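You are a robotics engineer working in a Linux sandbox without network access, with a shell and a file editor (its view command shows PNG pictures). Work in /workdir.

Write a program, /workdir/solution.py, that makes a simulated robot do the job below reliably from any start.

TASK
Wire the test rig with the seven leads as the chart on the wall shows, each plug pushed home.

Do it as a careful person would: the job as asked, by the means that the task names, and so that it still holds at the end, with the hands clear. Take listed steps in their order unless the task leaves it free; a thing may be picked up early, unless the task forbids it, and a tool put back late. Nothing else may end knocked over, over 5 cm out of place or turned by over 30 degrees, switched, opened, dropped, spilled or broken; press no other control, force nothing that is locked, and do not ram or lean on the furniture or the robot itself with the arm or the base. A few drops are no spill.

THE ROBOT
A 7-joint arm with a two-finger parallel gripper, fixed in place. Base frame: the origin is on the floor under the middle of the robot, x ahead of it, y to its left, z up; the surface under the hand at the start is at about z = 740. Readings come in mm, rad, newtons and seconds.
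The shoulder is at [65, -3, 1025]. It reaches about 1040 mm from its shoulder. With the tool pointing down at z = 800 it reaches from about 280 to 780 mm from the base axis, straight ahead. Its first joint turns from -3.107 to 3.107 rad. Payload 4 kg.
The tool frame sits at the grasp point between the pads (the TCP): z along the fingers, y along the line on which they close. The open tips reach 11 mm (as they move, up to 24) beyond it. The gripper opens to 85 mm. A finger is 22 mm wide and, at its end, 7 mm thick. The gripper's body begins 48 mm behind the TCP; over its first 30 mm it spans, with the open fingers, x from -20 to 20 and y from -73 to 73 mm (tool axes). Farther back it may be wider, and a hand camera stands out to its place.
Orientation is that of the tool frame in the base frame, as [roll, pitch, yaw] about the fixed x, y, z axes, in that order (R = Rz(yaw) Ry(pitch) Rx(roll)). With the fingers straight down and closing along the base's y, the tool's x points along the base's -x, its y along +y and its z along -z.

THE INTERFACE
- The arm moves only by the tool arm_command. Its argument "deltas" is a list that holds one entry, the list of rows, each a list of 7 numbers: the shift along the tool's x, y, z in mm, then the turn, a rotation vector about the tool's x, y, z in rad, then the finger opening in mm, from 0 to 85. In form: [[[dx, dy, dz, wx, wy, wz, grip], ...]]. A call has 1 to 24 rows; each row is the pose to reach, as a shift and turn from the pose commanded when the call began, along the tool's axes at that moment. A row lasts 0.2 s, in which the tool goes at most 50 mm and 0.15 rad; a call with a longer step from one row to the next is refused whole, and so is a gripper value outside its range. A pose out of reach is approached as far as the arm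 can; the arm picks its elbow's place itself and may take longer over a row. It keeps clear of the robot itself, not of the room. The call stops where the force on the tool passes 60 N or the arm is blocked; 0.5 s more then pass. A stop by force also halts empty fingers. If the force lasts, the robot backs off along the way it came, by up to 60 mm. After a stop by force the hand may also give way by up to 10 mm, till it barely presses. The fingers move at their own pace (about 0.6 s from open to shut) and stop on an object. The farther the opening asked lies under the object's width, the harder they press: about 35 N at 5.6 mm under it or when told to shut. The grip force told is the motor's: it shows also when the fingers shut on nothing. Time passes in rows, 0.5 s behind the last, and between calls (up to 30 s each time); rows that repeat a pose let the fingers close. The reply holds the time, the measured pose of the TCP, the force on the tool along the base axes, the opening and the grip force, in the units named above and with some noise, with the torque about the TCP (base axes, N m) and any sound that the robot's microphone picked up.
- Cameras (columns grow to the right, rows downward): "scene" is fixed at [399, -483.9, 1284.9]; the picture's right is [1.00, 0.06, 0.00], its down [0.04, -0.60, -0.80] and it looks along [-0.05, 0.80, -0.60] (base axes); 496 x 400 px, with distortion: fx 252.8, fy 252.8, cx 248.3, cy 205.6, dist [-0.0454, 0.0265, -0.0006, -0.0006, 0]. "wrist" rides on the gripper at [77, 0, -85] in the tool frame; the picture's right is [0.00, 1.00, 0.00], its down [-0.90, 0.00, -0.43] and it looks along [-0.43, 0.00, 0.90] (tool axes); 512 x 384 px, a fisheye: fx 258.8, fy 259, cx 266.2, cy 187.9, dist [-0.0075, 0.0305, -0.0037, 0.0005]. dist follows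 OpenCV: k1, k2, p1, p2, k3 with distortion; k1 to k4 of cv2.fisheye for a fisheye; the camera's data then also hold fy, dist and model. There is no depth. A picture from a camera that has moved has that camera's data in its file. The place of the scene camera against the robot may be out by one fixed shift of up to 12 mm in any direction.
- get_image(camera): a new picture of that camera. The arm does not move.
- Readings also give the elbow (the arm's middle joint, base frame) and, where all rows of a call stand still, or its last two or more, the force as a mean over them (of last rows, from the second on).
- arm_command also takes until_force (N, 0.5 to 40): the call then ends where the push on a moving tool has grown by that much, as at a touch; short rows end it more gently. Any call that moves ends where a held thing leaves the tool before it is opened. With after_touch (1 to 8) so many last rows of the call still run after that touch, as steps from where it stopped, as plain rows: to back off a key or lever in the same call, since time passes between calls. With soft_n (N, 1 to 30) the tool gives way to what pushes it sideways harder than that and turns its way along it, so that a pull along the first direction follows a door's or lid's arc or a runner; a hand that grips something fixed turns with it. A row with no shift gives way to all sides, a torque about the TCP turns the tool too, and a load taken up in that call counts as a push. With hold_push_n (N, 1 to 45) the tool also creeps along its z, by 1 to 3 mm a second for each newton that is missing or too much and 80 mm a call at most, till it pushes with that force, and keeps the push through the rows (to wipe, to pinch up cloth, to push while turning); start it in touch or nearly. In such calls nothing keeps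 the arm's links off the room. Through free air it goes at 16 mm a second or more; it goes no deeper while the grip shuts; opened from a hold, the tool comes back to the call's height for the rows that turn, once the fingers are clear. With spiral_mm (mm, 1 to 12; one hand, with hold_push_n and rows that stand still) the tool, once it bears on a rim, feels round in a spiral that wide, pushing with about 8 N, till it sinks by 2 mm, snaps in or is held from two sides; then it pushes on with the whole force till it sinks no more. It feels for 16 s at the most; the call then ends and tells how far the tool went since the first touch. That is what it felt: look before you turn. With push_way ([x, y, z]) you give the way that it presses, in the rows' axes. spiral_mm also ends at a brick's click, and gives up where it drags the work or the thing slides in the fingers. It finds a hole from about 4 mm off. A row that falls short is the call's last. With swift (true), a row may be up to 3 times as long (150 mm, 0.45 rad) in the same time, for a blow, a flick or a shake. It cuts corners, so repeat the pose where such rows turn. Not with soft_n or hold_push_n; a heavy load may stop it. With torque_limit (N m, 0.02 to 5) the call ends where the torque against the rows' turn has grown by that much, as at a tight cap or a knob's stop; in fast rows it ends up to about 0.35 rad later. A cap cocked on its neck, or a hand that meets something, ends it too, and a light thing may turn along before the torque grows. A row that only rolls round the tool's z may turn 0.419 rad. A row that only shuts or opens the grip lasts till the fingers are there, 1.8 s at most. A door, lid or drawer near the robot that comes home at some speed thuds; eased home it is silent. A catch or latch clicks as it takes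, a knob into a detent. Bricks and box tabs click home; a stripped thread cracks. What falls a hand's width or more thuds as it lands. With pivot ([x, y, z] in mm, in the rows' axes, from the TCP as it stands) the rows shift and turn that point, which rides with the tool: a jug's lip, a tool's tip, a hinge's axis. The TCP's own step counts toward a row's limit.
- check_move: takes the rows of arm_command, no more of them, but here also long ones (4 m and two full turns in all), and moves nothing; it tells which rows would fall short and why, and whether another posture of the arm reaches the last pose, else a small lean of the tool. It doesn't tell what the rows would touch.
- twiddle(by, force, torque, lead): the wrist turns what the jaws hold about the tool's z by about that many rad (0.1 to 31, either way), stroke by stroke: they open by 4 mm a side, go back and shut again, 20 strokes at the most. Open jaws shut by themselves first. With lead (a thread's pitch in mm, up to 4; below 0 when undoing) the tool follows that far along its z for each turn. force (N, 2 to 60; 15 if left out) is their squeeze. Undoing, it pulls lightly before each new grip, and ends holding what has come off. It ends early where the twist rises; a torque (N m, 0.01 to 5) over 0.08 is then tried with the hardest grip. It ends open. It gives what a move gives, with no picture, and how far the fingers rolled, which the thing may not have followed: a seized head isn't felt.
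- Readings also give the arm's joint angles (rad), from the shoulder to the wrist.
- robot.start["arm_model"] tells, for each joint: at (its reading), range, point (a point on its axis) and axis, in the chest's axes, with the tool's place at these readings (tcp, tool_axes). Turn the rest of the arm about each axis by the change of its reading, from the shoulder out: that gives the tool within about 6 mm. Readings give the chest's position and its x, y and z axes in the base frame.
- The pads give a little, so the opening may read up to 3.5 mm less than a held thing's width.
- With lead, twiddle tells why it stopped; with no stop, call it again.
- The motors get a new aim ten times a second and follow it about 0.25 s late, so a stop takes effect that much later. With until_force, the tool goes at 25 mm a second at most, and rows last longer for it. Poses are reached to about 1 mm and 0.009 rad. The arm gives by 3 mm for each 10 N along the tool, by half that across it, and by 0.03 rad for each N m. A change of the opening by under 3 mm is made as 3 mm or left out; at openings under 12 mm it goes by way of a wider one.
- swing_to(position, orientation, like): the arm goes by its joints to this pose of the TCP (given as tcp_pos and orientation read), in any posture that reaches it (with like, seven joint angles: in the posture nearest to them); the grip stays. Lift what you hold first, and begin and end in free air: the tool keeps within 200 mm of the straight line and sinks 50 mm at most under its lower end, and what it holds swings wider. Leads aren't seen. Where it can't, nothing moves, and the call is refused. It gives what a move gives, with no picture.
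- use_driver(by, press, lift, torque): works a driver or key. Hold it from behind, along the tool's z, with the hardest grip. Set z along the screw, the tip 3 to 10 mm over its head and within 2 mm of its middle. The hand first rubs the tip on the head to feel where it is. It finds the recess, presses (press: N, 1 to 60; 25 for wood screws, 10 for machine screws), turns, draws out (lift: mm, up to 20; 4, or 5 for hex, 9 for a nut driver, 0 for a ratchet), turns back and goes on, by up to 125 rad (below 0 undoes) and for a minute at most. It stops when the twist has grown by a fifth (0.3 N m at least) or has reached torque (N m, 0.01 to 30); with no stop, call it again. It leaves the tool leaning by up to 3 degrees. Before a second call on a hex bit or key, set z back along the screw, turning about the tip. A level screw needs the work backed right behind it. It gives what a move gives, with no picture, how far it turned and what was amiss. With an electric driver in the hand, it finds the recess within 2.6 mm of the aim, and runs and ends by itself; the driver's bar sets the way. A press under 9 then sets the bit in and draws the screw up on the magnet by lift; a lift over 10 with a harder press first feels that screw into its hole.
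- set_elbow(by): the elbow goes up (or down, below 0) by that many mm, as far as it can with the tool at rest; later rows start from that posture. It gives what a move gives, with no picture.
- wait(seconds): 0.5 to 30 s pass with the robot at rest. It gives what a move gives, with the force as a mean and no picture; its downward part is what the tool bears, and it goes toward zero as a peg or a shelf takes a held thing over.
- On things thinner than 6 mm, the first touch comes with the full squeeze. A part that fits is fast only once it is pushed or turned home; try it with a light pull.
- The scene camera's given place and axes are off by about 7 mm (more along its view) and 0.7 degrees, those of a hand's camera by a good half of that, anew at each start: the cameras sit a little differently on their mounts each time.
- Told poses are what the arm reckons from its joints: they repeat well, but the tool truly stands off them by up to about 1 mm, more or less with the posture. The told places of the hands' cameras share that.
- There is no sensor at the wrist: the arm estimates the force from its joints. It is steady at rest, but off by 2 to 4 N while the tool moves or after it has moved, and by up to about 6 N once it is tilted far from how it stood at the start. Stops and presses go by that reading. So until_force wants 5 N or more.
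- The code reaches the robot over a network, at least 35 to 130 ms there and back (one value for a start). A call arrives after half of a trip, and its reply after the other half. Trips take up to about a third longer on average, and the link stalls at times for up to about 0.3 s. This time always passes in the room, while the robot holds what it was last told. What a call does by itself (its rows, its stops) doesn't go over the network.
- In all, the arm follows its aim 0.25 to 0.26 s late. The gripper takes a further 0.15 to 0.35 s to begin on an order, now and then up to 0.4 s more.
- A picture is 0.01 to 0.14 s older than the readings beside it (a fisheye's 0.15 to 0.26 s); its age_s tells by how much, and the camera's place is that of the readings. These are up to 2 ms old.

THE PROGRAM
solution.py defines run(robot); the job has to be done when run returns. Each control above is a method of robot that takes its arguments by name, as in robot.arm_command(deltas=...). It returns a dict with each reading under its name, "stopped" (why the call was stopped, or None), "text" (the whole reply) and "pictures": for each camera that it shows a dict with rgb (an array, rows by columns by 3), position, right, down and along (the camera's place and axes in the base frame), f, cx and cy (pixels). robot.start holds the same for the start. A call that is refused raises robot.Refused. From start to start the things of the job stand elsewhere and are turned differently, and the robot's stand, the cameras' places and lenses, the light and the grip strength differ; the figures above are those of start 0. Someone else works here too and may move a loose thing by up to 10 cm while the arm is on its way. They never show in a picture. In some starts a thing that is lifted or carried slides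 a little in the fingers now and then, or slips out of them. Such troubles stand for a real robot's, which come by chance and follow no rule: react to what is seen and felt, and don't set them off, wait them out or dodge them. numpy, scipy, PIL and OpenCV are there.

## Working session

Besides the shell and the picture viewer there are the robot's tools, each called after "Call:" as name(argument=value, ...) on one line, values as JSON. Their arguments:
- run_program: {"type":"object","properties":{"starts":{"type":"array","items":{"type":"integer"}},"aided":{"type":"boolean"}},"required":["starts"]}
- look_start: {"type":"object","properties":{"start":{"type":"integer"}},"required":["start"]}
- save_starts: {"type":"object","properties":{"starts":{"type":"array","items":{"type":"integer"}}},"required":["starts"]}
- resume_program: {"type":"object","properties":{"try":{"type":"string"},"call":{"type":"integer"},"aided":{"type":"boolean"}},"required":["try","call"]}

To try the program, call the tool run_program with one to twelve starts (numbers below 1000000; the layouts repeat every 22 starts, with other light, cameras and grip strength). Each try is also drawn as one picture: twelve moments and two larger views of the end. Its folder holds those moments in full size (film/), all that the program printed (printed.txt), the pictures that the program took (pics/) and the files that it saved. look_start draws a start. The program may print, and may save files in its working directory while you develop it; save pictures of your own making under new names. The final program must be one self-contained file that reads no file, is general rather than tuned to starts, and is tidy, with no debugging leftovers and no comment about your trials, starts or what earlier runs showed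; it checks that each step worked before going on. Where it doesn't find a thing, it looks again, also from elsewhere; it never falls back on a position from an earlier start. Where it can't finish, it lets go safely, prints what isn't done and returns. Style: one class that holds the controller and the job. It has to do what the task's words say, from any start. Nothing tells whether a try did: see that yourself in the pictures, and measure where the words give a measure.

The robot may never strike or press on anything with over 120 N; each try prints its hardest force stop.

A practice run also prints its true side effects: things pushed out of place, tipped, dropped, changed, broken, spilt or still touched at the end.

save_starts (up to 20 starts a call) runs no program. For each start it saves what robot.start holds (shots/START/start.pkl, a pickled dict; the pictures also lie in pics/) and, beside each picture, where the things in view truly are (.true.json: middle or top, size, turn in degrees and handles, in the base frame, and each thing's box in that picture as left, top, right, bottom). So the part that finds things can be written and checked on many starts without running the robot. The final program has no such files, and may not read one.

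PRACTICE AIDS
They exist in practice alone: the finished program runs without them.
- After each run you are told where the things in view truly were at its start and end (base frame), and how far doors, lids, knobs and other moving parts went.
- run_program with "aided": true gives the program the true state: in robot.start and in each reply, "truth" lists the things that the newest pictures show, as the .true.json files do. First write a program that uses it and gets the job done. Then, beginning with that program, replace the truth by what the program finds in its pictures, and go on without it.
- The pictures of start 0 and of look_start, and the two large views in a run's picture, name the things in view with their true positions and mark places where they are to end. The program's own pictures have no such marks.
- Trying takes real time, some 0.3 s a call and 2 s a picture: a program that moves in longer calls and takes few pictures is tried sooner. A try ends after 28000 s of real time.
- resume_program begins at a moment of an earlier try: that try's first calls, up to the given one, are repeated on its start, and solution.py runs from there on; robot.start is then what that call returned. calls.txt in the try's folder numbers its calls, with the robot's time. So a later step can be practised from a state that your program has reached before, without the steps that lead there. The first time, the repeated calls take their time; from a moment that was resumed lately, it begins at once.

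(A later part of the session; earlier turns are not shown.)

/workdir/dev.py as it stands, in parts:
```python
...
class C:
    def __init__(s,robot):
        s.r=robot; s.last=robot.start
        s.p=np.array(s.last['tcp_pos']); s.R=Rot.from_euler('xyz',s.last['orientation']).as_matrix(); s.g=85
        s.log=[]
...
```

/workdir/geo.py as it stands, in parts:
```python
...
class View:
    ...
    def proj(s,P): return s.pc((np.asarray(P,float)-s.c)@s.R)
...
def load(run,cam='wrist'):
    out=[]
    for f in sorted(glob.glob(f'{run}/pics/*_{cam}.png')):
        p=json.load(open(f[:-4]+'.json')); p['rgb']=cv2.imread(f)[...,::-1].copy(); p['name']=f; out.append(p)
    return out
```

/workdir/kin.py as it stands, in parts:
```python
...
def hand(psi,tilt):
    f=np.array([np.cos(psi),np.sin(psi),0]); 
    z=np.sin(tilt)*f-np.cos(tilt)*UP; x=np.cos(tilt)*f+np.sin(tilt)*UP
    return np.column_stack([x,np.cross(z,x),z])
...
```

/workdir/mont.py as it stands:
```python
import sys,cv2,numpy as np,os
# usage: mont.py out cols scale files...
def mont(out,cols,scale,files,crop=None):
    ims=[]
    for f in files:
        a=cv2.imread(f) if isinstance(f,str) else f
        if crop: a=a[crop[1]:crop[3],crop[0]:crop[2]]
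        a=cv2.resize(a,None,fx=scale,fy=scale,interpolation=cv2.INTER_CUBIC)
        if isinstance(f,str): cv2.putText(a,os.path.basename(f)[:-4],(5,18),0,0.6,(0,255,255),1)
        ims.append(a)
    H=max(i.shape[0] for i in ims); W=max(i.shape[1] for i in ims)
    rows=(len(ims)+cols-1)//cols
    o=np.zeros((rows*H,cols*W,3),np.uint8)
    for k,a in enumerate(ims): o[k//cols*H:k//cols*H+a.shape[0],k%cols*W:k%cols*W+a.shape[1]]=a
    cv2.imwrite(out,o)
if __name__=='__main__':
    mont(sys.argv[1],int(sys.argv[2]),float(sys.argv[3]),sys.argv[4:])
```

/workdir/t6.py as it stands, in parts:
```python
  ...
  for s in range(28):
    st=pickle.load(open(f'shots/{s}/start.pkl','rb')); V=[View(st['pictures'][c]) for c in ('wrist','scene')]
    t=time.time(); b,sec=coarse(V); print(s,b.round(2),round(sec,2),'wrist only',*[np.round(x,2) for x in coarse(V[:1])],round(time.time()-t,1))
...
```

View /workdir/v/a.png

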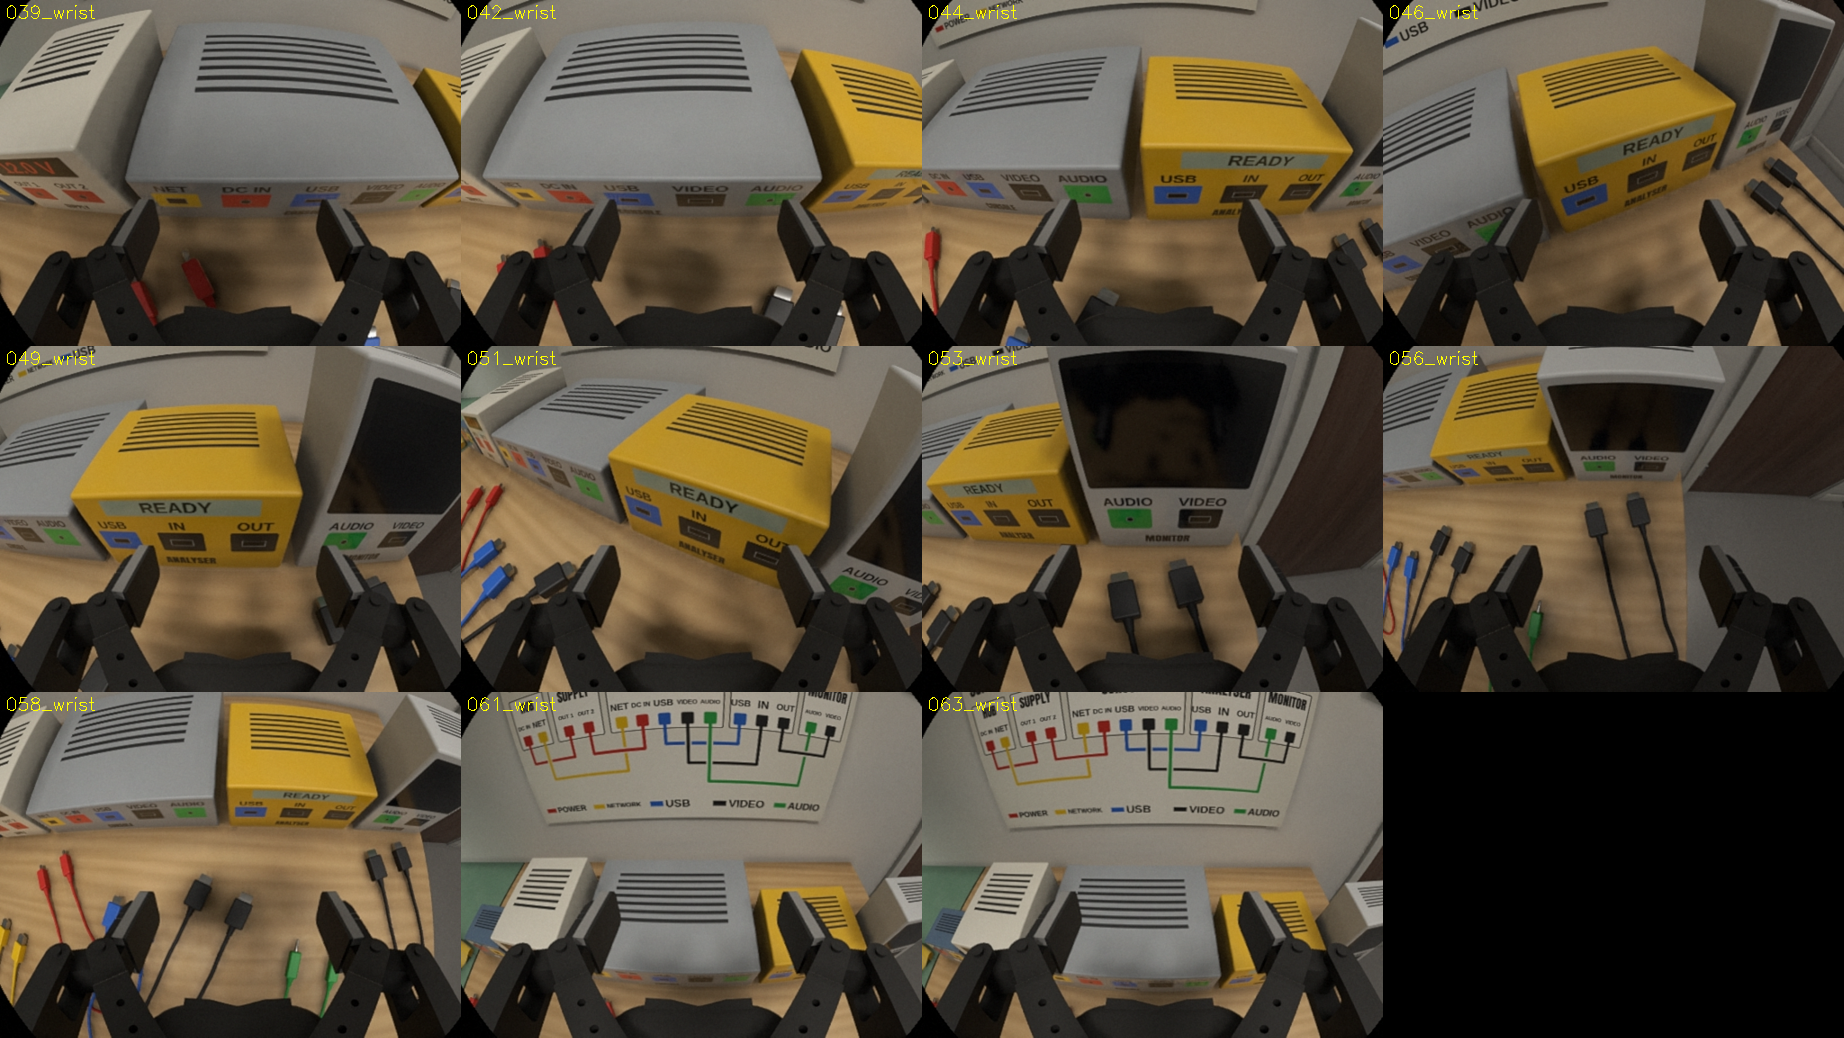

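View /workdir/v/b.png

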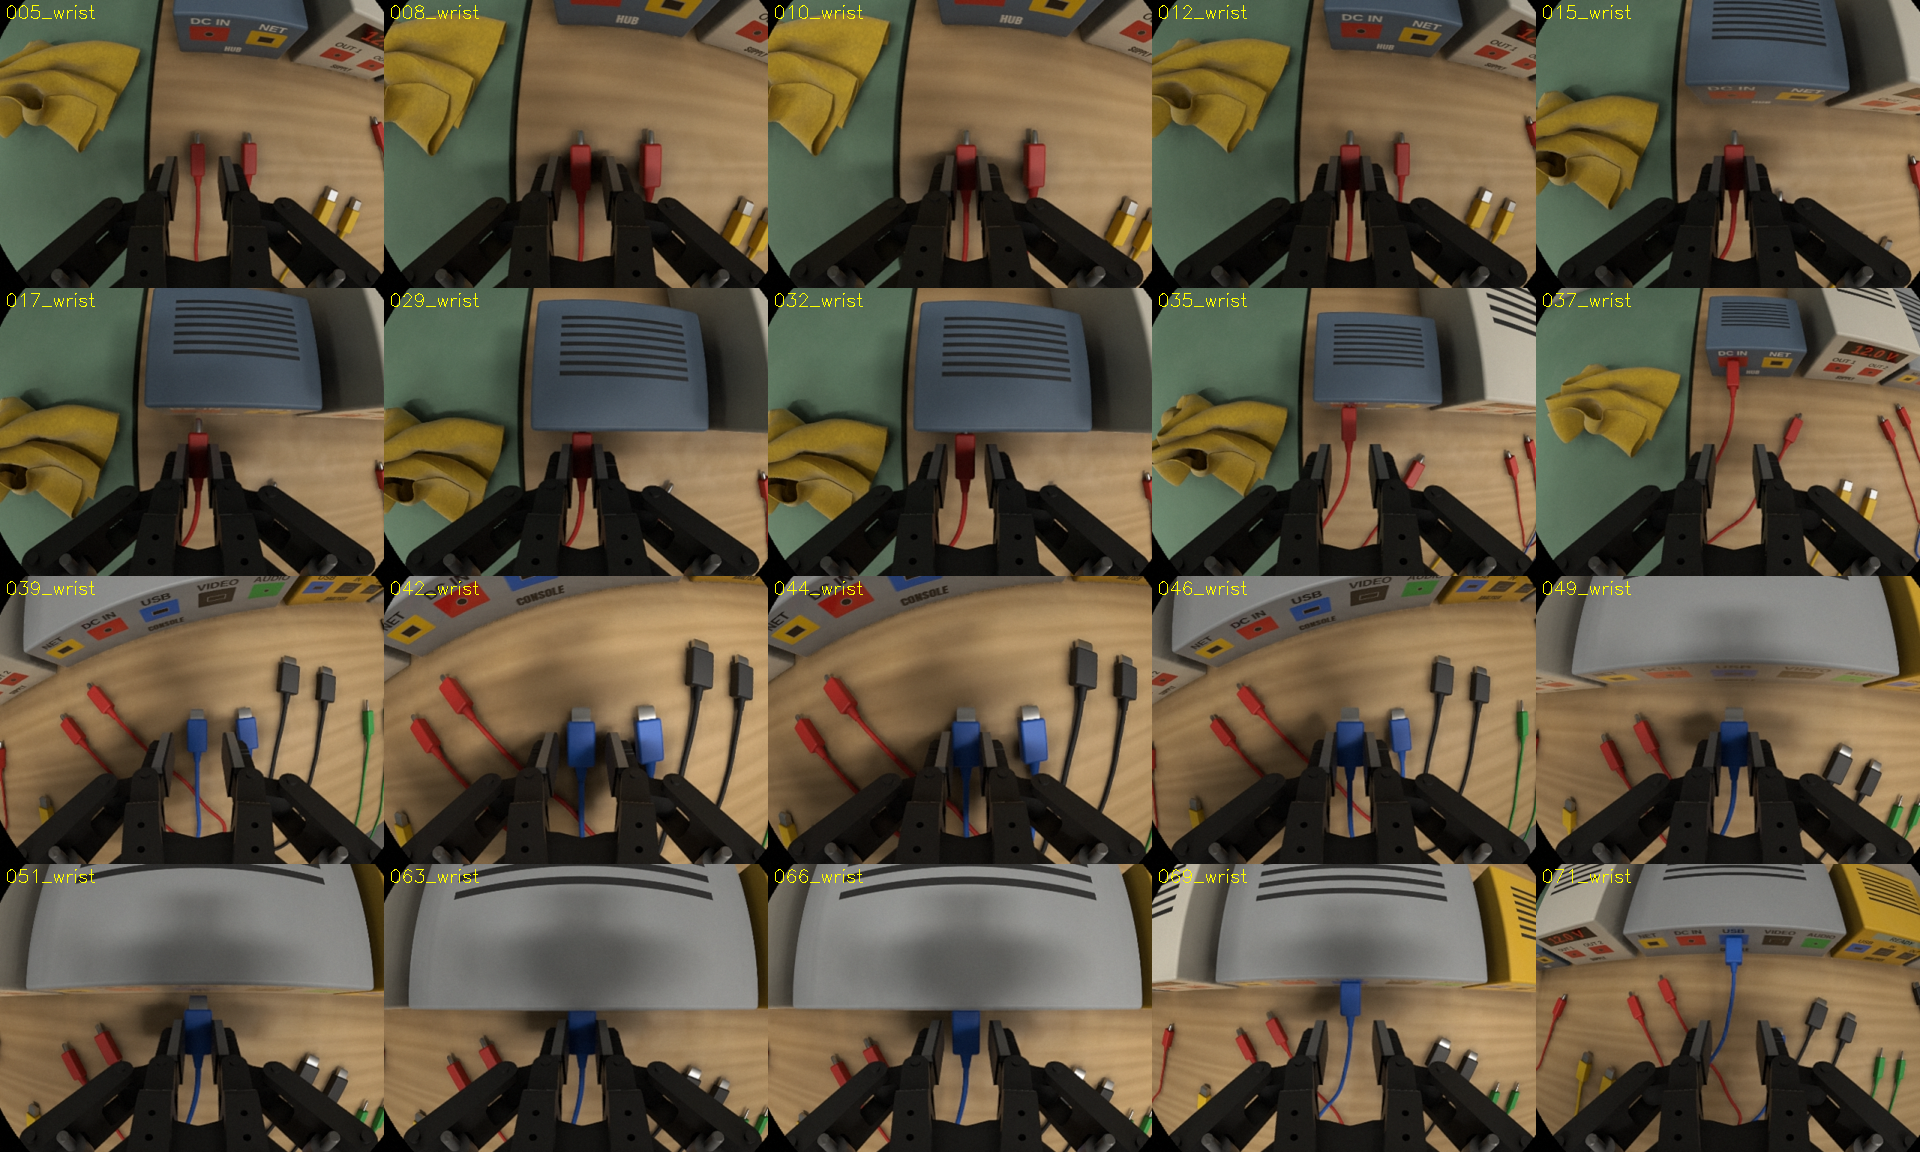

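```bash
cd /workdir && ls runs/007_start2/film && python3 - <<'E'
import cv2,glob
from mont import mont
fs=sorted(glob.glob('runs/007_start2/film/*'))
print(cv2.imread(fs[0]).shape)
mont('v/a.png',3,1.0,fs[3:9])
E
python3 -c "
import json;print(json.dumps(json.load(open('/workdir/shots/2/pics/000_scene.true.json')))[:1500])"
```

```text
00_0s.png
01_14s.png
02_25s.png
03_36s.png
04_48s.png
05_59s.png
06_78s.png
07_88s.png
08_100s.png
09_113s.png
10_126s.png
11_129s.png
(400, 640, 3)
{"time_s": 0.0, "things": [{"name": "red power lead", "centre": [366.0, 278.0, 743.0], "corners": [[294.0, 295.0, 742.0], [291.0, 258.0, 742.0], [458.0, 259.0, 746.0], [455.0, 307.0, 746.0]], "top_z": 746.0, "box": [206, 243, 247, 279]}, {"name": "red power plug", "centre": [478.0, 308.0, 746.0], "size": [13.0, 13.0, 50.0], "yaw": -87.0, "tilt": 90, "foot_top_z": [740.0, 753.0], "box": [199, 244, 207, 252]}, {"name": "red power plug", "centre": [480.0, 260.0, 746.0], "size": [13.0, 13.0, 50.0], "yaw": -87.0, "tilt": 90, "foot_top_z": [740.0, 753.0], "box": [208, 237, 216, 244]}, {"name": "yellow network lead", "centre": [307.0, 181.0, 743.0], "corners": [[235.0, 193.0, 742.0], [383.0, 127.0, 747.0], [400.0, 172.0, 747.0], [247.0, 226.0, 742.0]], "top_z": 747.0, "box": [242, 235, 271, 275]}, {"name": "yellow network plug", "centre": [423.0, 164.0, 747.0], "size": [16.0, 14.0, 53.0], "yaw": -110.0, "tilt": 90, "foot_top_z": [740.0, 754.0], "box": [236, 229, 242, 239]}, {"name": "yellow network plug", "centre": [406.0, 119.0, 747.0], "size": [16.0, 14.0, 53.0], "yaw": -110.0, "tilt": 90, "foot_top_z": [740.0, 754.0], "box": [247, 225, 253, 236]}, {"name": "red power lead", "centre": [424.0, -2.0, 743.0], "corners": [[352.0, -18.0, 742.0], [364.0, -52.0, 742.0], [514.0, 20.0, 746.0], [493.0, 63.0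, 746.0]], "top_z": 746.0, "box": [245, 205, 285, 222]}, {"name": "red power plug", "centre": [513.0, 74.0, 746.0], "size": [13.0, 13.0, 50.0], "yaw": -61.0, "tilt": 90, "foot_top_z": [74
```

View /workdir/v/a.png

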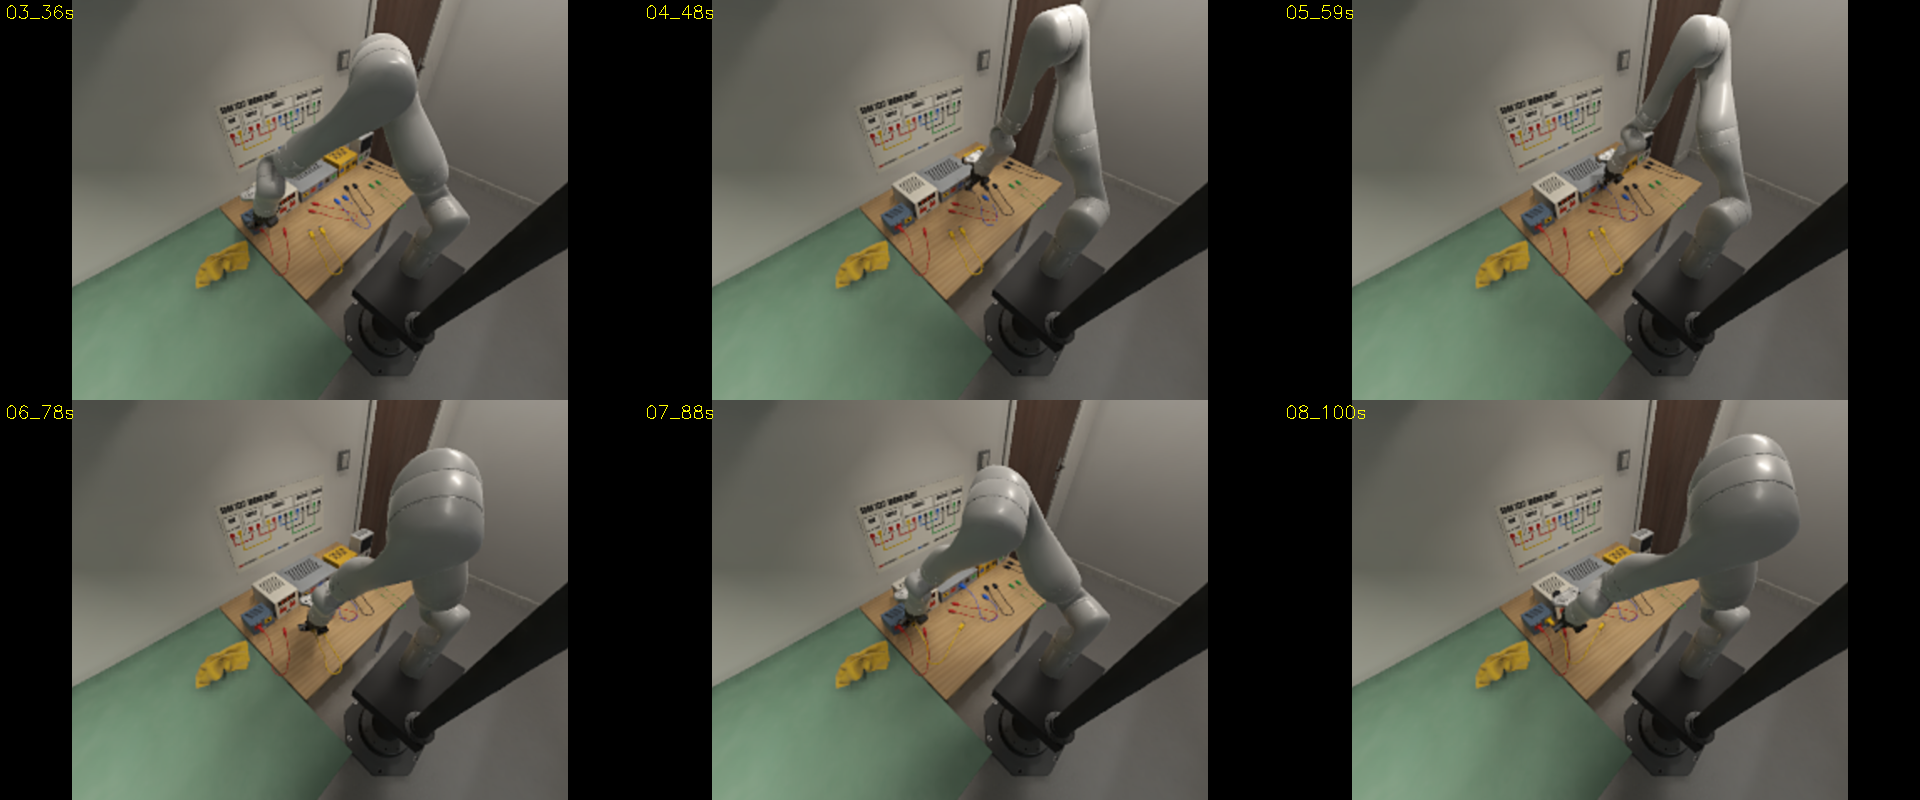

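```bash
cd /workdir && python3 - <<'E'
from geo import *
from mont import mont
ims=[]
for s in range(28):
    st=pickle.load(open(f'shots/{s}/start.pkl','rb')); v=View(st['pictures']['scene'])
    p=np.array(st['tcp_pos']); R=Rot.from_euler('xyz',st['orientation']).as_matrix()
    c=p+R@[30,0,-70]; d=np.linalg.norm(c-v.c); uv=v.proj(c)
    if not(40<uv[0]<456 and 40<uv[1]<360): continue
    ims.append((d,s,v,p,R,uv))
ims.sort(key=lambda t:t[0]); out=[]
for d,s,v,p,R,uv in ims[:8]:
    h=int(150*253/d); k=480/(2*h)
    M=np.array([[k,0,240-k*uv[0]],[0,k,240-k*uv[1]]])
    a=cv2.warpAffine(v.rgb[...,::-1],M,(480,480),flags=cv2.INTER_CUBIC)
    for q,col in [([77,0,-85],(0,0,255)),([97,45,-85],(0,255,0)),([97,-45,-85],(0,255,0)),([0,0,0],(255,0,0))]:
        x=M@np.r_[v.proj(p+R@q),1]; cv2.circle(a,tuple(x.astype(int)),3,col,-1)
    cv2.putText(a,f'{s} d={d:.0f}',(5,20),0,0.6,(0,255,255)); out.append(a)
mont('v/a.png',4,1,out)
E
```

```text
(no output)
```

View /workdir/v/a.png

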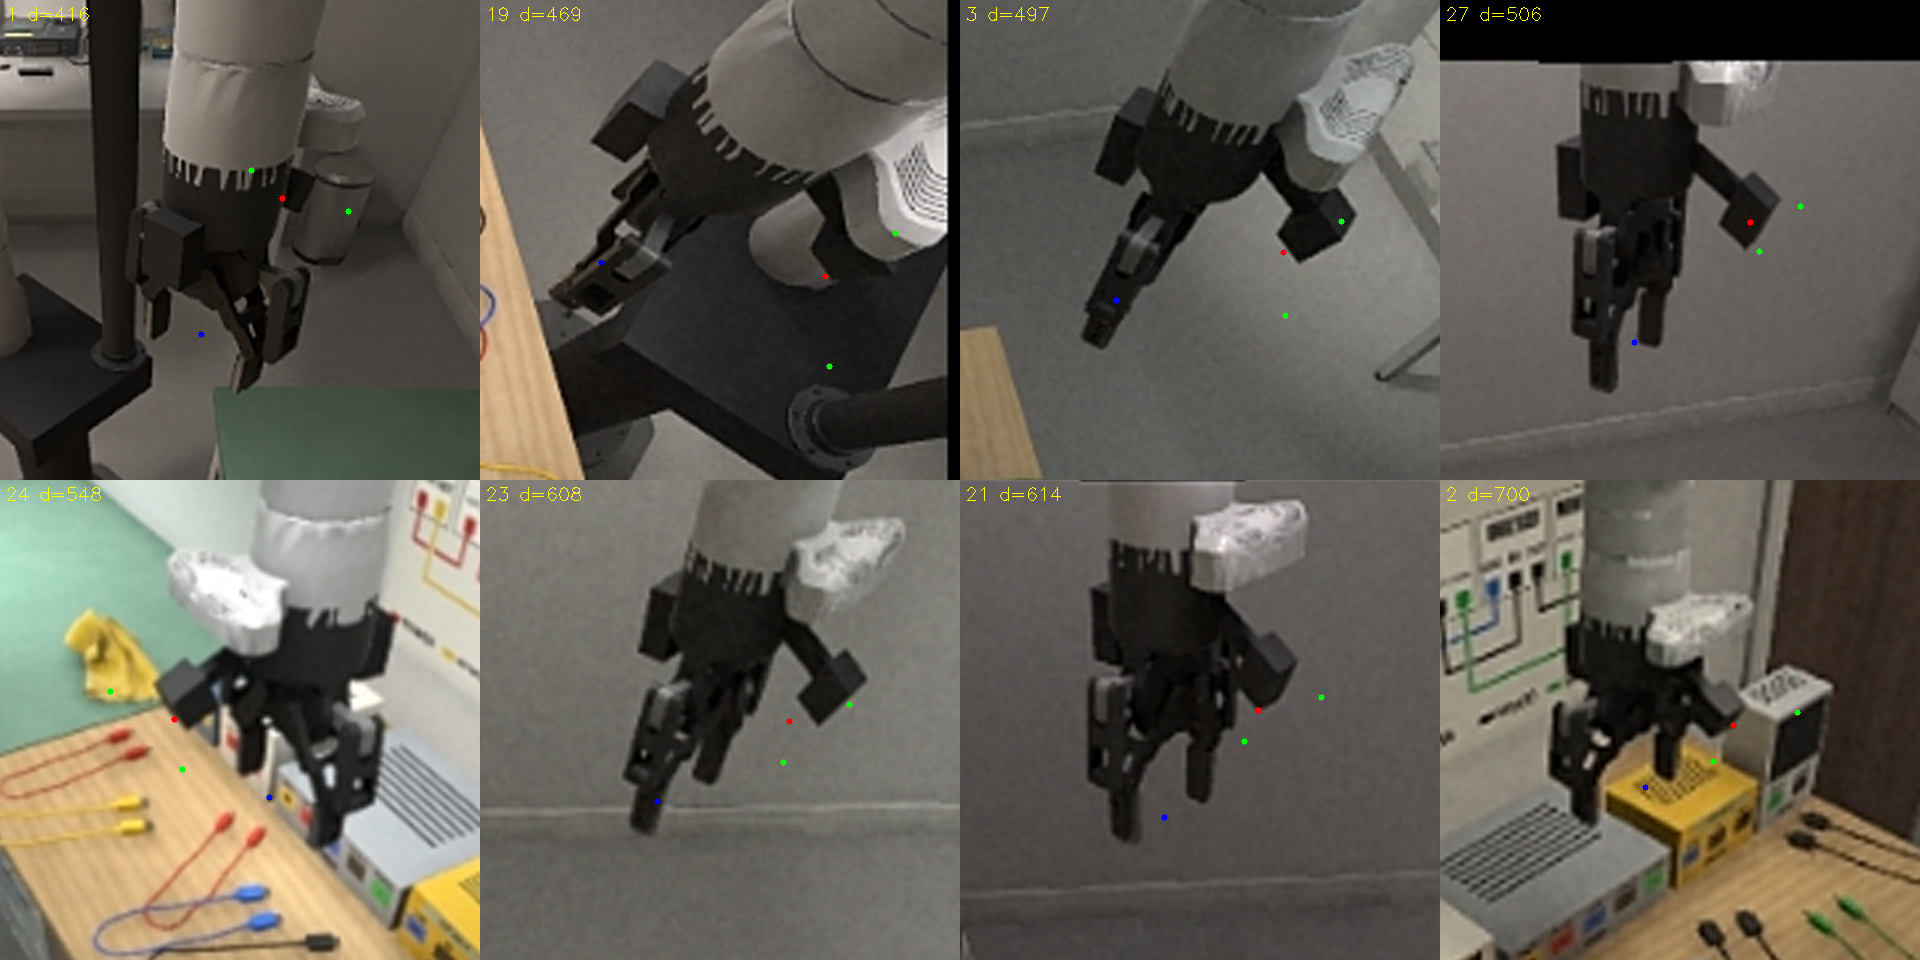

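```bash
mkdir -p /workdir/src && cd /workdir && cat > src/a_base.py <<'E'
"""Wires the test rig with its seven leads, as the chart on the wall shows.

Lengths are in mm and angles in rad. Once the rig is found, everything is reckoned in the rig
frame: x points into the front panels (they are the plane x = 0), y to the left, z up from the floor.
"""
from itertools import combinations, permutations
from types import SimpleNamespace

import cv2
import numpy as np
from scipy import ndimage
from scipy.optimize import least_squares, minimize
from scipy.spatial.transform import Rotation

rad = np.radians
UP = np.array([0.0, 0.0, 1.0])

# The rig: its sockets from left to right, each in the middle of a coloured plate.
TABLE_Z = 740.0
SOCKET_Z = 780.0
PLATE = np.array([32.0, 23.0])
SOCKET_NAMES = ("hub DC IN", "hub NET", "supply OUT 1", "supply OUT 2", "console NET", "console DC IN",
                "console USB", "console VIDEO", "console AUDIO", "analyser USB", "analyser IN",
                "analyser OUT", "monitor AUDIO", "monitor VIDEO")
SOCKET_COLOURS = ("red", "yellow", "red", "red", "yellow", "red", "blue", "black", "green", "blue",
                  "black", "black", "green", "black")
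SOCKET_Y = 365.0 - np.cumsum([0, 49, 78, 53, 80, 47, 48, 49, 48, 63, 48, 50, 67, 52])
# Devices as (left side, right side, top).
DEVICES = ((392, 288, 807), (274, 149, 843), (132, -114, 808), (-125, -271, 828), (-285, -401, 905))
WALL_X = 200.0

# The hand, in tool axes.
CAMERA = np.array([77.0, 0.0, -85.0])
FINGER_END = 24.0
FINGER_HALF = 11.0
WRIST_BEHIND = 309.5
SHOULDER = np.array([60.0, 0.0, 1025.0])


# ---------------------------------------------------------------- geometry and the camera

def ahead(heading):
    return np.array([np.cos(heading), np.sin(heading), 0.0])


def turned(heading):
    return np.column_stack([ahead(heading), ahead(heading + np.pi / 2), UP])


def wrap(angle):
    return (angle + np.pi) % (2 * np.pi) - np.pi


def ramp(value, low, high):
    return np.clip((value - low) / (high - low), 0.0, 1.0)


def hand_axes(heading, tilt):
    """Tool axes with the fingers `tilt` off the vertical towards `heading`, the camera in front."""
    x = np.cos(tilt) * ahead(heading) + np.sin(tilt) * UP
    z = np.sin(tilt) * ahead(heading) - np.cos(tilt) * UP
    return np.column_stack([x, np.cross(z, x), z])


def pose(place, heading, tilt):
    return SimpleNamespace(place=np.array(place, float), heading=heading, tilt=tilt)


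def camera_pose(place, heading, tilt):
    """The pose of the hand that brings its camera to `place`."""
    return pose(np.array(place, float) - hand_axes(heading, tilt) @ CAMERA, heading, tilt)


def mount(view, error):
    """Sets a view's camera from its told place and the mounting error (shift, turn; camera axes)."""
    view.place = view.told_place + view.told_axes @ error[:3]
    view.axes = view.told_axes @ Rotation.from_rotvec(error[3:]).as_matrix()


def project(view, points):
    """Pixels at which the fisheye camera sees the points."""
    x, y, z = np.moveaxis((points - view.place) @ view.axes, -1, 0)
    off = np.hypot(x, y) + 1e-9
    angle = np.arctan2(off, z)
    scale = angle * np.polyval([*view.dist[::-1], 1.0], angle * angle) / off
    return np.stack([x * scale, y * scale], -1) * view.focal + view.centre


def sample(view, image, points):
    """The values of an image of this view at a grid of points in the room."""
    pixels = project(view, points).astype(np.float32)
    return cv2.remap(image, pixels[..., 0], pixels[..., 1], cv2.INTER_LINEAR, borderMode=cv2.BORDER_REPLICATE)


def in_sight(view, points):
    """Which points lie in the picture and aren't hidden by the hand."""
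    pixels = project(view, points)
    size = np.array(view.rgb.shape[1::-1])
    framed = ((pixels > 3) & (pixels < size - 4)).all(-1)
    framed &= np.linalg.norm(pixels - view.centre, axis=-1) < 265
    eye = (view.place - view.tcp) @ view.tool
    x, y, z = np.moveaxis((points - view.place) @ view.tool, -1, 0)
    past_tips = eye[0] + x * (FINGER_END - eye[2]) / np.maximum(z, 1e-6) > FINGER_HALF + 2
    along = np.minimum((FINGER_HALF + eye[0]) / np.maximum(-x, 1e-6), (FINGER_END - eye[2]) / np.maximum(z, 1e-6))
    between = (abs(eye[1] + y * along) < view.opening / 2 - 1.5) & (eye[2] + z * along > -30)
    return framed & (past_tips | between)


def grid(origin, first, second, first_steps, second_steps):
    """Points origin + a * first + b * second, with a along the rows and b along the columns."""
    return origin + np.multiply.outer(first_steps, first)[:, None] + np.multiply.outer(second_steps, second)


def steps(low, high, step):
    return np.arange(low, high + step / 2, step)


def chroma(rgb, blur=0.7):
    """Per pixel: log red/green, log green/blue and log brightness."""
    red, green, blue = np.moveaxis(np.log(cv2.GaussianBlur(rgb.astype(np.float32), (0, 0), blur) + 8), -1, 0)
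    return np.stack([red - green, green - blue, (red + green + blue) / 3], -1)


E
cat > src/b_rig.py <<'E'
# ---------------------------------------------------------------- finding the rig

def search_rig(view):
    """Looks for the row of coloured plates. Returns its heading, its middle and how well it fits."""
    a, b, _ = np.moveaxis(chroma(view.rgb), -1, 0)
    layers = {"red": ramp(a, 0.32, 0.52), "yellow": ramp(b, 0.45, 0.65) * ramp(a, -0.15, 0.05),
              "blue": ramp(b, -0.08, -0.28) * ramp(a, 0.05, -0.15), "green": ramp(a, -0.08, -0.28) * ramp(b, 0.1, 0.3)}
    cell = 5.0
    span = steps(-1000, 1000, cell)
    points = grid(SOCKET_Z * UP, ahead(0), ahead(np.pi / 2), span, span)
    plan = sample(view, np.stack(list(layers.values()), -1), points) * in_sight(view, points)[..., None]
    plan = cv2.GaussianBlur(plan, (0, 0), 1.2)
    best = (0.0, np.zeros(3), 0.0)
    for heading in rad(np.arange(-180, 180, 1.0)):
        places = grid(np.zeros(3), ahead(heading), ahead(heading + np.pi / 2), steps(400, 850, cell), steps(-850, 850, cell))
        cells = ((places - span[0]) / cell).astype(np.float32)
        row = cv2.remap(plan, cells[..., 1], cells[..., 0], cv2.INTER_LINEAR)
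        spots = np.sqrt(np.maximum(row - np.maximum(np.roll(row, 5, 1), np.roll(row, -5, 1)), 0) + 0.02) - np.sqrt(0.02)
        score = sum(np.roll(spots[..., list(layers).index(colour)], -round(y / cell), 1)
                    for colour, y in zip(SOCKET_COLOURS, SOCKET_Y) if colour in layers)
        if score.max() > best[2]:
            best = (heading, places.reshape(-1, 3)[score.argmax()], score.max())
    return best


E
cat > src/z_ctrl.py <<'E'
class Wiring:
    """The controller and the job."""

    def __init__(self, robot):
        self.robot = robot
        self.reading = robot.start
        self.origin, self.frame = np.zeros(3), np.eye(3)
        self.mount_error = np.zeros(6)
        self.opening = 85.0
        self.heard = ""
        self.at = None
        self.aim_place, self.aim_axes = self.measured()

    # ------------------------------------------------------------ moving and looking

    def measured(self):
        """Place and axes of the tool in the working frame."""
        axes = Rotation.from_euler("xyz", self.reading["orientation"]).as_matrix()
        return (np.array(self.reading["tcp_pos"]) - self.origin) @ self.frame, self.frame.T @ axes

    def swing(self, target):
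        """Goes by the joints to a pose in free air, with the elbow up and the wrist untwisted."""
        place = self.origin + self.frame @ target.place
        axes = hand_axes(target.heading, target.tilt)
        self.reading = self.robot.swing_to(
            position=place.tolist(), orientation=Rotation.from_matrix(self.frame @ axes).as_euler("xyz").tolist(),
            like=[float(np.arctan2(place[1], place[0])), 0.3, 0.0, 1.6, 0.0, 1.2, 0.0])
        self.at, self.aim_place, self.aim_axes = target, target.place, axes

    def move(self, *targets, opening=None, step=48.0, rest=0, **options):
        """Goes through the poses in straight lines. Returns False if the arm was stopped."""
        self.opening = self.opening if opening is None else float(opening)
        path = []
        for target in targets:
            start = path[-1] if path else pose(self.aim_place, self.at.heading, self.at.tilt)
            shift = target.place - start.place
            turn, nod = target.heading - start.heading, target.tilt - start.tilt
            count = int(max(1, np.ceil(np.linalg.norm(shift) / step), np.ceil(np.hypot(turn, nod) / 0.12)))
            path += [pose(start.place + share * shift, start.heading + share * turn, start.tilt + share * nod)
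                     for share in np.arange(1, count + 1) / count]
        path += [path[-1]] * rest
        for first in range(0, len(path), 24):
            part = path[first:first + 24]
            rows = [[*(point.place - self.aim_place) @ self.aim_axes,
                     *Rotation.from_matrix(self.aim_axes.T @ hand_axes(point.heading, point.tilt)).as_rotvec(),
                     self.opening] for point in part]
            self.reading = self.robot.arm_command(deltas=[np.array(rows).tolist()], **options)
            self.heard += "".join(line for line in self.reading["text"].split("\n") if line.startswith("heard"))
            if self.reading["stopped"]:
                self.aim_place, self.aim_axes = self.measured()
                heading = np.arctan2(self.aim_axes[0, 1], -self.aim_axes[1, 1])
                self.at = pose(self.aim_place, self.at.heading + wrap(heading - self.at.heading),
                               np.arctan2(self.aim_axes[2, 0], -self.aim_axes[2, 2]))
                return False
            self.at = part[-1]
            self.aim_place, self.aim_axes = self.at.place, hand_axes(self.at.heading, self.at.tilt)
        return True

    def view_of(self, picture):
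        left, _, right = np.linalg.svd(np.column_stack([picture["right"], picture["down"], picture["along"]]))
        tcp, tool = self.measured()
        view = SimpleNamespace(
            rgb=picture["rgb"], focal=np.array([picture["f"], picture["fy"]]), dist=list(picture["dist"]),
            centre=np.array([picture["cx"], picture["cy"]]), tcp=tcp, tool=tool, opening=self.reading["width"],
            told_place=(np.array(picture["position"]) - self.origin) @ self.frame, told_axes=self.frame.T @ left @ right)
        mount(view, self.mount_error)
        return view

    def look(self, *targets, **options):
        """Goes to the poses, if any, comes to rest and takes a picture with the hand's camera."""
        if targets:
            self.move(*targets, rest=2, **options)
        return self.view_of(self.robot.get_image(camera="wrist")["pictures"]["wrist"])

    def work(self):
        heading, middle, score = search_rig(self.view_of(self.reading["pictures"]["wrist"]))
        print(heading, middle, score)
        self.origin, self.frame = middle, turned(heading)
        self.swing(camera_pose([-170, 260, 1110], 0, rad(25)))
        for y in (260, 0, -260):
            self.look(camera_pose([-170, y, 1050], 0, rad(30)))
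        for y, yaw in ((-330, 30), (-170, 30), (0, 30), (170, 30), (320, 30), (320, -30), (170, -30), (0, -30), (-170, -30), (-330, -30)):
            self.look(camera_pose(np.array([0, y, 970]) - 135 * ahead(rad(yaw)), rad(yaw), rad(30)))
        for y in (-330, -165, 0, 165, 330):
            self.look(camera_pose([-160, y, 1030], 0, rad(10)))
        self.look(camera_pose([-60, 0, 1120], 0, rad(30)), camera_pose([-30, 0, 1150], 0, rad(70)))


def run(robot):
    Wiring(robot).work()
E
cat > build.py <<'E'
import glob,sys
code=''.join(open(f).read() for f in sorted(glob.glob('/workdir/src/[a-z]_*.py')))
open('/workdir/main.py','w').write(code)
REC='''

class _Rec:
    def __init__(s, r):
        s.r = r; s.start = r.start; s.Refused = r.Refused; s.log = [('start', {}, s.lean(r.start))]
    def lean(s, rep):
        rep = dict(rep)
        if rep.get('pictures'):
            rep['pictures'] = {c: {k: v for k, v in p.items() if k != 'rgb'} for c, p in rep['pictures'].items()}
        return rep
    def __getattr__(s, name):
        def call(**kw):
            try:
                rep = getattr(s.r, name)(**kw)
            except s.Refused as e:
                s.log.append((name, kw, str(e))); raise
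            s.log.append((name, kw, s.lean(rep)))
            return rep
        return call


_run = run
def run(robot):
    import pickle
    rec = _Rec(robot)
    try:
        _run(rec)
    finally:
        pickle.dump(rec.log, open('log.pkl', 'wb'))
'''
open('/workdir/solution.py','w').write(code if 'final' in sys.argv else code+REC)
E
python3 build.py && python3 - <<'E'
import sys; sys.path.insert(0,'/workdir')
from main import *
import pickle,time
for s in range(0,28):
    st=pickle.load(open(f'/workdir/shots/{s}/start.pkl','rb'))
    w=Wiring(SimpleNamespace(start=st)); t=time.time()
    h,m,sc=search_rig(w.view_of(st['pictures']['wrist']))
    print(s,np.degrees(h).round(),(m@turned(h)).round(),round(sc,2),round(time.time()-t,1),st['tcp_pos'])
E
```

```text
0 45.0 [ 680. -110.    0.] 5.15 0.6 [263.4, 378.4, 1040.3]
1 43.0 [ 690. -100.    0.] 2.96 0.5 [113.1, 445.9, 1014.3]
2 0.0 [580. -70.   0.] 5.49 0.5 [479.2, 18.8, 1030.7]
3 45.0 [ 675. -115.    0.] 4.09 0.6 [450.2, 92.4, 1076.3]
4 8.0 [ 480. -145.    0.] 2.22 0.6 [435.3, -325.4, 1078.0]
5 44.0 [680.  10.   0.] 2.63 0.6 [29.4, 458.8, 1023.3]
6 46.0 [ 630. -185.    0.] 2.9 0.6 [457.7, -48.8, 1052.3]
7 0.0 [580. -65.   0.] 2.02 0.5 [376.4, -271.2, 1023.5]
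8 10.0 [445. -15.   0.] 1.67 0.6 [322.8, -327.4, 1104.8]
9 0.0 [630. -15.   0.] 3.46 0.5 [448.8, 100.1, 1058.8]
10 46.0 [680. -70.   0.] 4.05 0.6 [165.8, 428.9, 1023.9]
11 45.0 [680.  -0.   0.] 2.93 0.7 [3.5, 430.6, 1093.2]
12 45.0 [685. -15.   0.] 4.39 0.5 [153.8, 484.2, 1005.0]
13 11.0 [ 450. -125.    0.] 3.12 0.5 [439.3, -191.4, 1054.6]
14 45.0 [630. -65.   0.] 5.02 0.6 [446.8, 107.4, 1094.0]
15 0.0 [ 590. -120.    0.] 2.77 0.6 [459.1, -24.2, 1024.9]
16 45.0 [680. -70.   0.] 4.93 0.6 [211.8, 310.8, 1109.5]
17 0.0 [585. -65.   0.] 4.71 0.6 [468.2, 189.9, 1054.7]
18 45.0 [ 635. -160.    0.] 5.04 0.6 [414.7, 298.8, 1045.8]
19 45.0 [685. -65.   0.] 5.44 0.6 [303.7, 345.1, 1031.3]
20 0.0 [ 635. -170.    0.] 3.12 0.7 [463.1, -178.7, 1074.8]
21 45.0 [630.  35.   0.] 4.03 0.5 [427.0, 170.3, 1014.1]
22 44.0 [ 685. -100.    0.] 3.94 0.6 [413.8, 200.5, 1006.1]
23 43.0 [685. -95.   0.] 2.83 0.7 [460.1, -18.1, 1109.9]
24 0.0 [580. -65.   0.] 2.14 0.6 [347.5, -258.1, 1076.6]
25 45.0 [ 680. -115.    0.] 4.38 0.5 [459.2, 20.5, 1111.2]
26 0.0 [580.  30.   0.] 2.98 0.6 [310.0, 339.6, 1050.8]
27 45.0 [685. -10.   0.] 4.31 0.6 [421.7, 183.8, 1069.8]
```

```bash
cd /workdir && python3 - <<'E'
import re
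s=open('src/a_base.py').read()
s=s.replace('''def in_sight(view, points):
    """Which points lie in the picture and aren't hidden by the hand."""
    pixels = project(view, points)
    size = np.array(view.rgb.shape[1::-1])
    framed = ((pixels > 3) & (pixels < size - 4)).all(-1)
    framed &= np.linalg.norm(pixels - view.centre, axis=-1) < 265
''','''def in_picture(view, points):
    pixels = project(view, points)
    inside = (pixels > 3) & (pixels < np.array(view.rgb.shape[1::-1]) - 4)
    return inside.all(-1) & (np.linalg.norm(pixels - view.centre, axis=-1) < 265)


def in_sight(view, points):
    """Which points lie in the picture and aren't hidden by the hand."""
''').replace('return framed & (past_tips | between)','return in_picture(view, points) & (past_tips | between)')
open('src/a_base.py','w').write(s)
s=open('src/b_rig.py').read()
s=s.replace('in_sight(view, points)[..., None]','in_picture(view, points)[..., None]')
open('src/b_rig.py','w').write(s)
s=open('src/z_ctrl.py').read()
s=s.replace('''        print(heading, middle, score)
        self.origin, self.frame = middle, turned(heading)
        self.swing(camera_pose([-170, 260, 1110], 0, rad(25)))
        for y in (260, 0, -260):
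''','''        print(np.degrees(heading), middle, score)
        azimuth = np.arctan2(middle[1], middle[0])
        self.swing(camera_pose(430 * ahead(azimuth) + 1110 * UP, azimuth, rad(25)))
        heading, middle, score = search_rig(self.look())
        print(np.degrees(heading), middle, score)
        self.set_frame(middle - SOCKET_Z * UP, heading)
        for y in (260, 0, -260):
''').replace('''    def swing(self''','''    def set_frame(self, origin, heading):
        """Moves the working frame to this origin and heading, both given in the present one."""
        axes = turned(heading)
        self.origin, self.frame = self.origin + self.frame @ origin, self.frame @ axes
        self.aim_place, self.aim_axes = (self.aim_place - origin) @ axes, axes.T @ self.aim_axes
        self.at = pose(self.aim_place, wrap(self.at.heading - heading), self.at.tilt)

    def swing(self''')
open('src/z_ctrl.py','w').write(s)
s=open('src/b_rig.py').read()
s=s.replace('places = grid(np.zeros(3), ahead','places = grid(SOCKET_Z * UP, ahead')
open('src/b_rig.py','w').write(s)
E
python3 build.py && python3 - <<'E'
import sys; sys.path.insert(0,'/workdir')
from main import *
import pickle,time
for s in (4,7,8,13,24):
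    st=pickle.load(open(f'/workdir/shots/{s}/start.pkl','rb'))
    w=Wiring(SimpleNamespace(start=st)); t=time.time()
    h,m,sc=search_rig(w.view_of(st['pictures']['wrist']))
    print(s,np.degrees(h).round(),(m@turned(h)).round(),round(sc,2),round(time.time()-t,1),st['tcp_pos'])
E
```

```text
4 1.0 [590.  35. 780.] 3.08 0.6 [435.3, -325.4, 1078.0]
7 0.0 [580. -65. 780.] 5.37 0.6 [376.4, -271.2, 1023.5]
8 0.0 [580. -25. 780.] 4.75 0.6 [322.8, -327.4, 1104.8]
13 0.0 [ 585. -115.  780.] 6.0 0.7 [439.3, -191.4, 1054.6]
24 0.0 [580. -65. 780.] 5.76 0.6 [347.5, -258.1, 1076.6]
```

Call:
run_program(starts=[0,4])

```text
start 0: the program ran to its end; ended at 50 s after 40 calls; force stops 0; side effects: none; picture: runs/008_start0/film.png
truly, at the start (base frame, mm): red power lead middle [156.0, 491.0, 743.0]; red power plug middle [207.0, 598.0, 746.0], turned -38.0 degrees; red power plug middle [244.0, 564.0, 747.0], turned -36.0 degrees; yellow network lead middle [245.0, 503.0, 744.0]; yellow network plug middle [341.0, 569.0, 747.0], turned -67.0 degrees; yellow network plug middle [359.0, 525.0, 747.0], turned -67.0 degrees; red power lead middle [344.0, 332.0, 744.0]; red power plug middle [403.0, 434.0, 746.0], turned -38.0 degrees; red power plug middle [429.0, 405.0, 746.0], turned -39.0 degrees; blue usb lead middle [364.0, 279.0, 744.0]; blue usb plug middle [461.0, 341.0, 746.0], turned -66.0 degrees; blue usb plug middle [477.0, 298.0, 746.0], turned -71.0 degrees; black video lead middle [524.0, 197.0, 743.0]; black video plug middle [576.0, 300.0, 746.0], turned -38.0 degrees; black video plug middle [614.0, 270.0, 746.0], turned -38.0 degrees; green audio lead middle [613.0, 134.0, 742.0]
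truly, at the end (base frame, mm): red power lead middle [156.0, 491.0, 743.0]; red power plug middle [207.0, 598.0, 746.0], turned -38.0 degrees; red power plug middle [244.0, 564.0, 747.0], turned -36.0 degrees; yellow network lead middle [245.0, 503.0, 744.0]; yellow network plug middle [341.0, 569.0, 747.0], turned -67.0 degrees; yellow network plug middle [359.0, 525.0, 747.0], turned -67.0 degrees; red power lead middle [344.0, 332.0, 744.0]; red power plug middle [403.0, 434.0, 746.0], turned -38.0 degrees; red power plug middle [429.0, 405.0, 746.0], turned -39.0 degrees; blue usb lead middle [364.0, 279.0, 744.0]; blue usb plug middle [461.0, 341.0, 746.0], turned -66.0 degrees; blue usb plug middle [477.0, 298.0, 746.0], turned -71.0 degrees; black video lead middle [524.0, 197.0, 743.0]; black video plug middle [576.0, 300.0, 746.0], turned -38.0 degrees; black video plug middle [614.0, 270.0, 746.0], turned -38.0 degrees; green audio lead middle [613.0, 134.0, 742.0]
45.0 [562.14989104 406.58639918 780.        ] 6.672073220845291
45.0 [562.14989104 406.58639918 780.        ] 6.793154751893112

start 4: the program ran to its end; ended at 55 s after 40 calls; force stops 0; side effects: none; picture: runs/008_start4/film.png
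truly, at the start (base frame, mm): red power lead middle [395.0, 413.0, 743.0]; red power plug middle [510.0, 429.0, 746.0], turned -93.0 degrees; red power plug middle [507.0, 381.0, 746.0], turned -93.0 degrees; yellow network lead middle [407.0, 329.0, 744.0]; yellow network plug middle [516.0, 285.0, 747.0], turned -125.0 degrees; yellow network plug middle [488.0, 245.0, 747.0], turned -124.0 degrees; red power lead middle [374.0, 123.0, 744.0]; red power plug middle [477.0, 192.0, 746.0], turned -69.0 degrees; red power plug middle [481.0, 137.0, 746.0], turned -62.0 degrees; blue usb lead middle [342.0, 94.0, 744.0]; blue usb plug middle [454.0, 63.0, 746.0], turned -118.0 degrees; blue usb plug middle [431.0, 20.0, 746.0], turned -118.0 degrees; black video lead middle [403.0, -70.0, 743.0]; black video plug middle [510.0, -27.0, 746.0], turned -80.0 degrees; black video plug middle [519.0, -74.0, 746.0], turned -80.0 degrees; green audio lead middle [410.0, -154.0, 742.0]
truly, at the end (base frame, mm): red power lead middle [395.0, 413.0, 743.0]; red power plug middle [510.0, 429.0, 746.0], turned -93.0 degrees; red power plug middle [507.0, 381.0, 746.0], turned -93.0 degrees; yellow network lead middle [407.0, 329.0, 744.0]; yellow network plug middle [516.0, 285.0, 747.0], turned -125.0 degrees; yellow network plug middle [488.0, 245.0, 747.0], turned -124.0 degrees; red power lead middle [374.0, 123.0, 744.0]; red power plug middle [477.0, 192.0, 746.0], turned -69.0 degrees; red power plug middle [481.0, 137.0, 746.0], turned -62.0 degrees; blue usb lead middle [342.0, 94.0, 744.0]; blue usb plug middle [454.0, 63.0, 746.0], turned -118.0 degrees; blue usb plug middle [431.0, 20.0, 746.0], turned -118.0 degrees; black video lead middle [403.0, -70.0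, 743.0]; black video plug middle [510.0, -27.0, 746.0], turned -80.0 degrees; black video plug middle [519.0, -74.0, 746.0], turned -80.0 degrees; green audio lead middle [410.0, -154.0, 742.0]
1.0 [589.29930592  45.29158913 780.        ] 3.0804328378401467
0.0 [585.  35. 780.] 4.342422446247167
```

```bash
cd /workdir && python3 mont.py v/a.png 5 0.75 $(ls runs/008_start4/pics/*wrist.png | tail -n +2); grep -i -h "reach\|short" runs/008_start*/calls.txt | head; python3 -c "
import pickle
for n,k,r in pickle.load(open('runs/008_start4/log.pkl','rb')):
    if n in('arm_command','swing_to'): print(r['joint angles'],'reach' in r['text'])
"
```

```text
[-0.34, -0.159, -0.356, 2.248, -0.141, 0.613, 0.152] False
[0.457, 0.396, -0.749, 2.042, 1.061, 0.88, -1.88] False
[-0.178, -0.052, -0.351, 2.485, 0.367, 0.201, -0.515] False
[-0.136, 0.234, 0.925, 2.251, -1.045, 0.744, 1.826] False
[-0.684, 0.81, 0.644, 1.581, -1.058, 1.243, 2.278] False
[-0.415, 0.588, 0.625, 2.046, -1.154, 0.965, 2.349] False
[-0.056, 0.408, 0.51, 2.37, -1.442, 0.642, 2.334] False
[0.452, 0.356, 0.333, 2.436, -2.004, 0.321, 2.309] False
[0.888, 0.443, 0.291, 2.241, -2.278, 0.075, 2.133] False
[1.232, 0.843, 0.227, 1.347, -2.721, -1.021, 1.306] False
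[1.171, 0.623, 0.309, 1.852, -2.592, -0.695, 1.267] False
[1.051, 0.464, 0.532, 2.262, -2.328, -0.328, 1.269] False
[0.843, 0.497, 1.028, 2.461, -1.997, 0.195, 1.459] False
[0.286, 0.599, 1.107, 2.36, -1.773, 0.572, 1.702] False
[-0.047, 0.529, 1.197, 1.909, -0.756, 1.082, 1.569] False
[0.735, 0.342, 1.539, 2.211, -0.618, 0.883, 1.176] False
[1.457, 0.539, 1.857, 2.285, -0.728, 0.976, 0.812] False
[1.735, 0.803, 1.78, 2.107, -0.874, 1.178, 0.389] False
[1.785, 0.99, 1.648, 1.731, -0.977, 1.37, -0.035] False
[1.159, 0.764, 1.592, 2.409, -2.456, 0.977, 2.016] False
```

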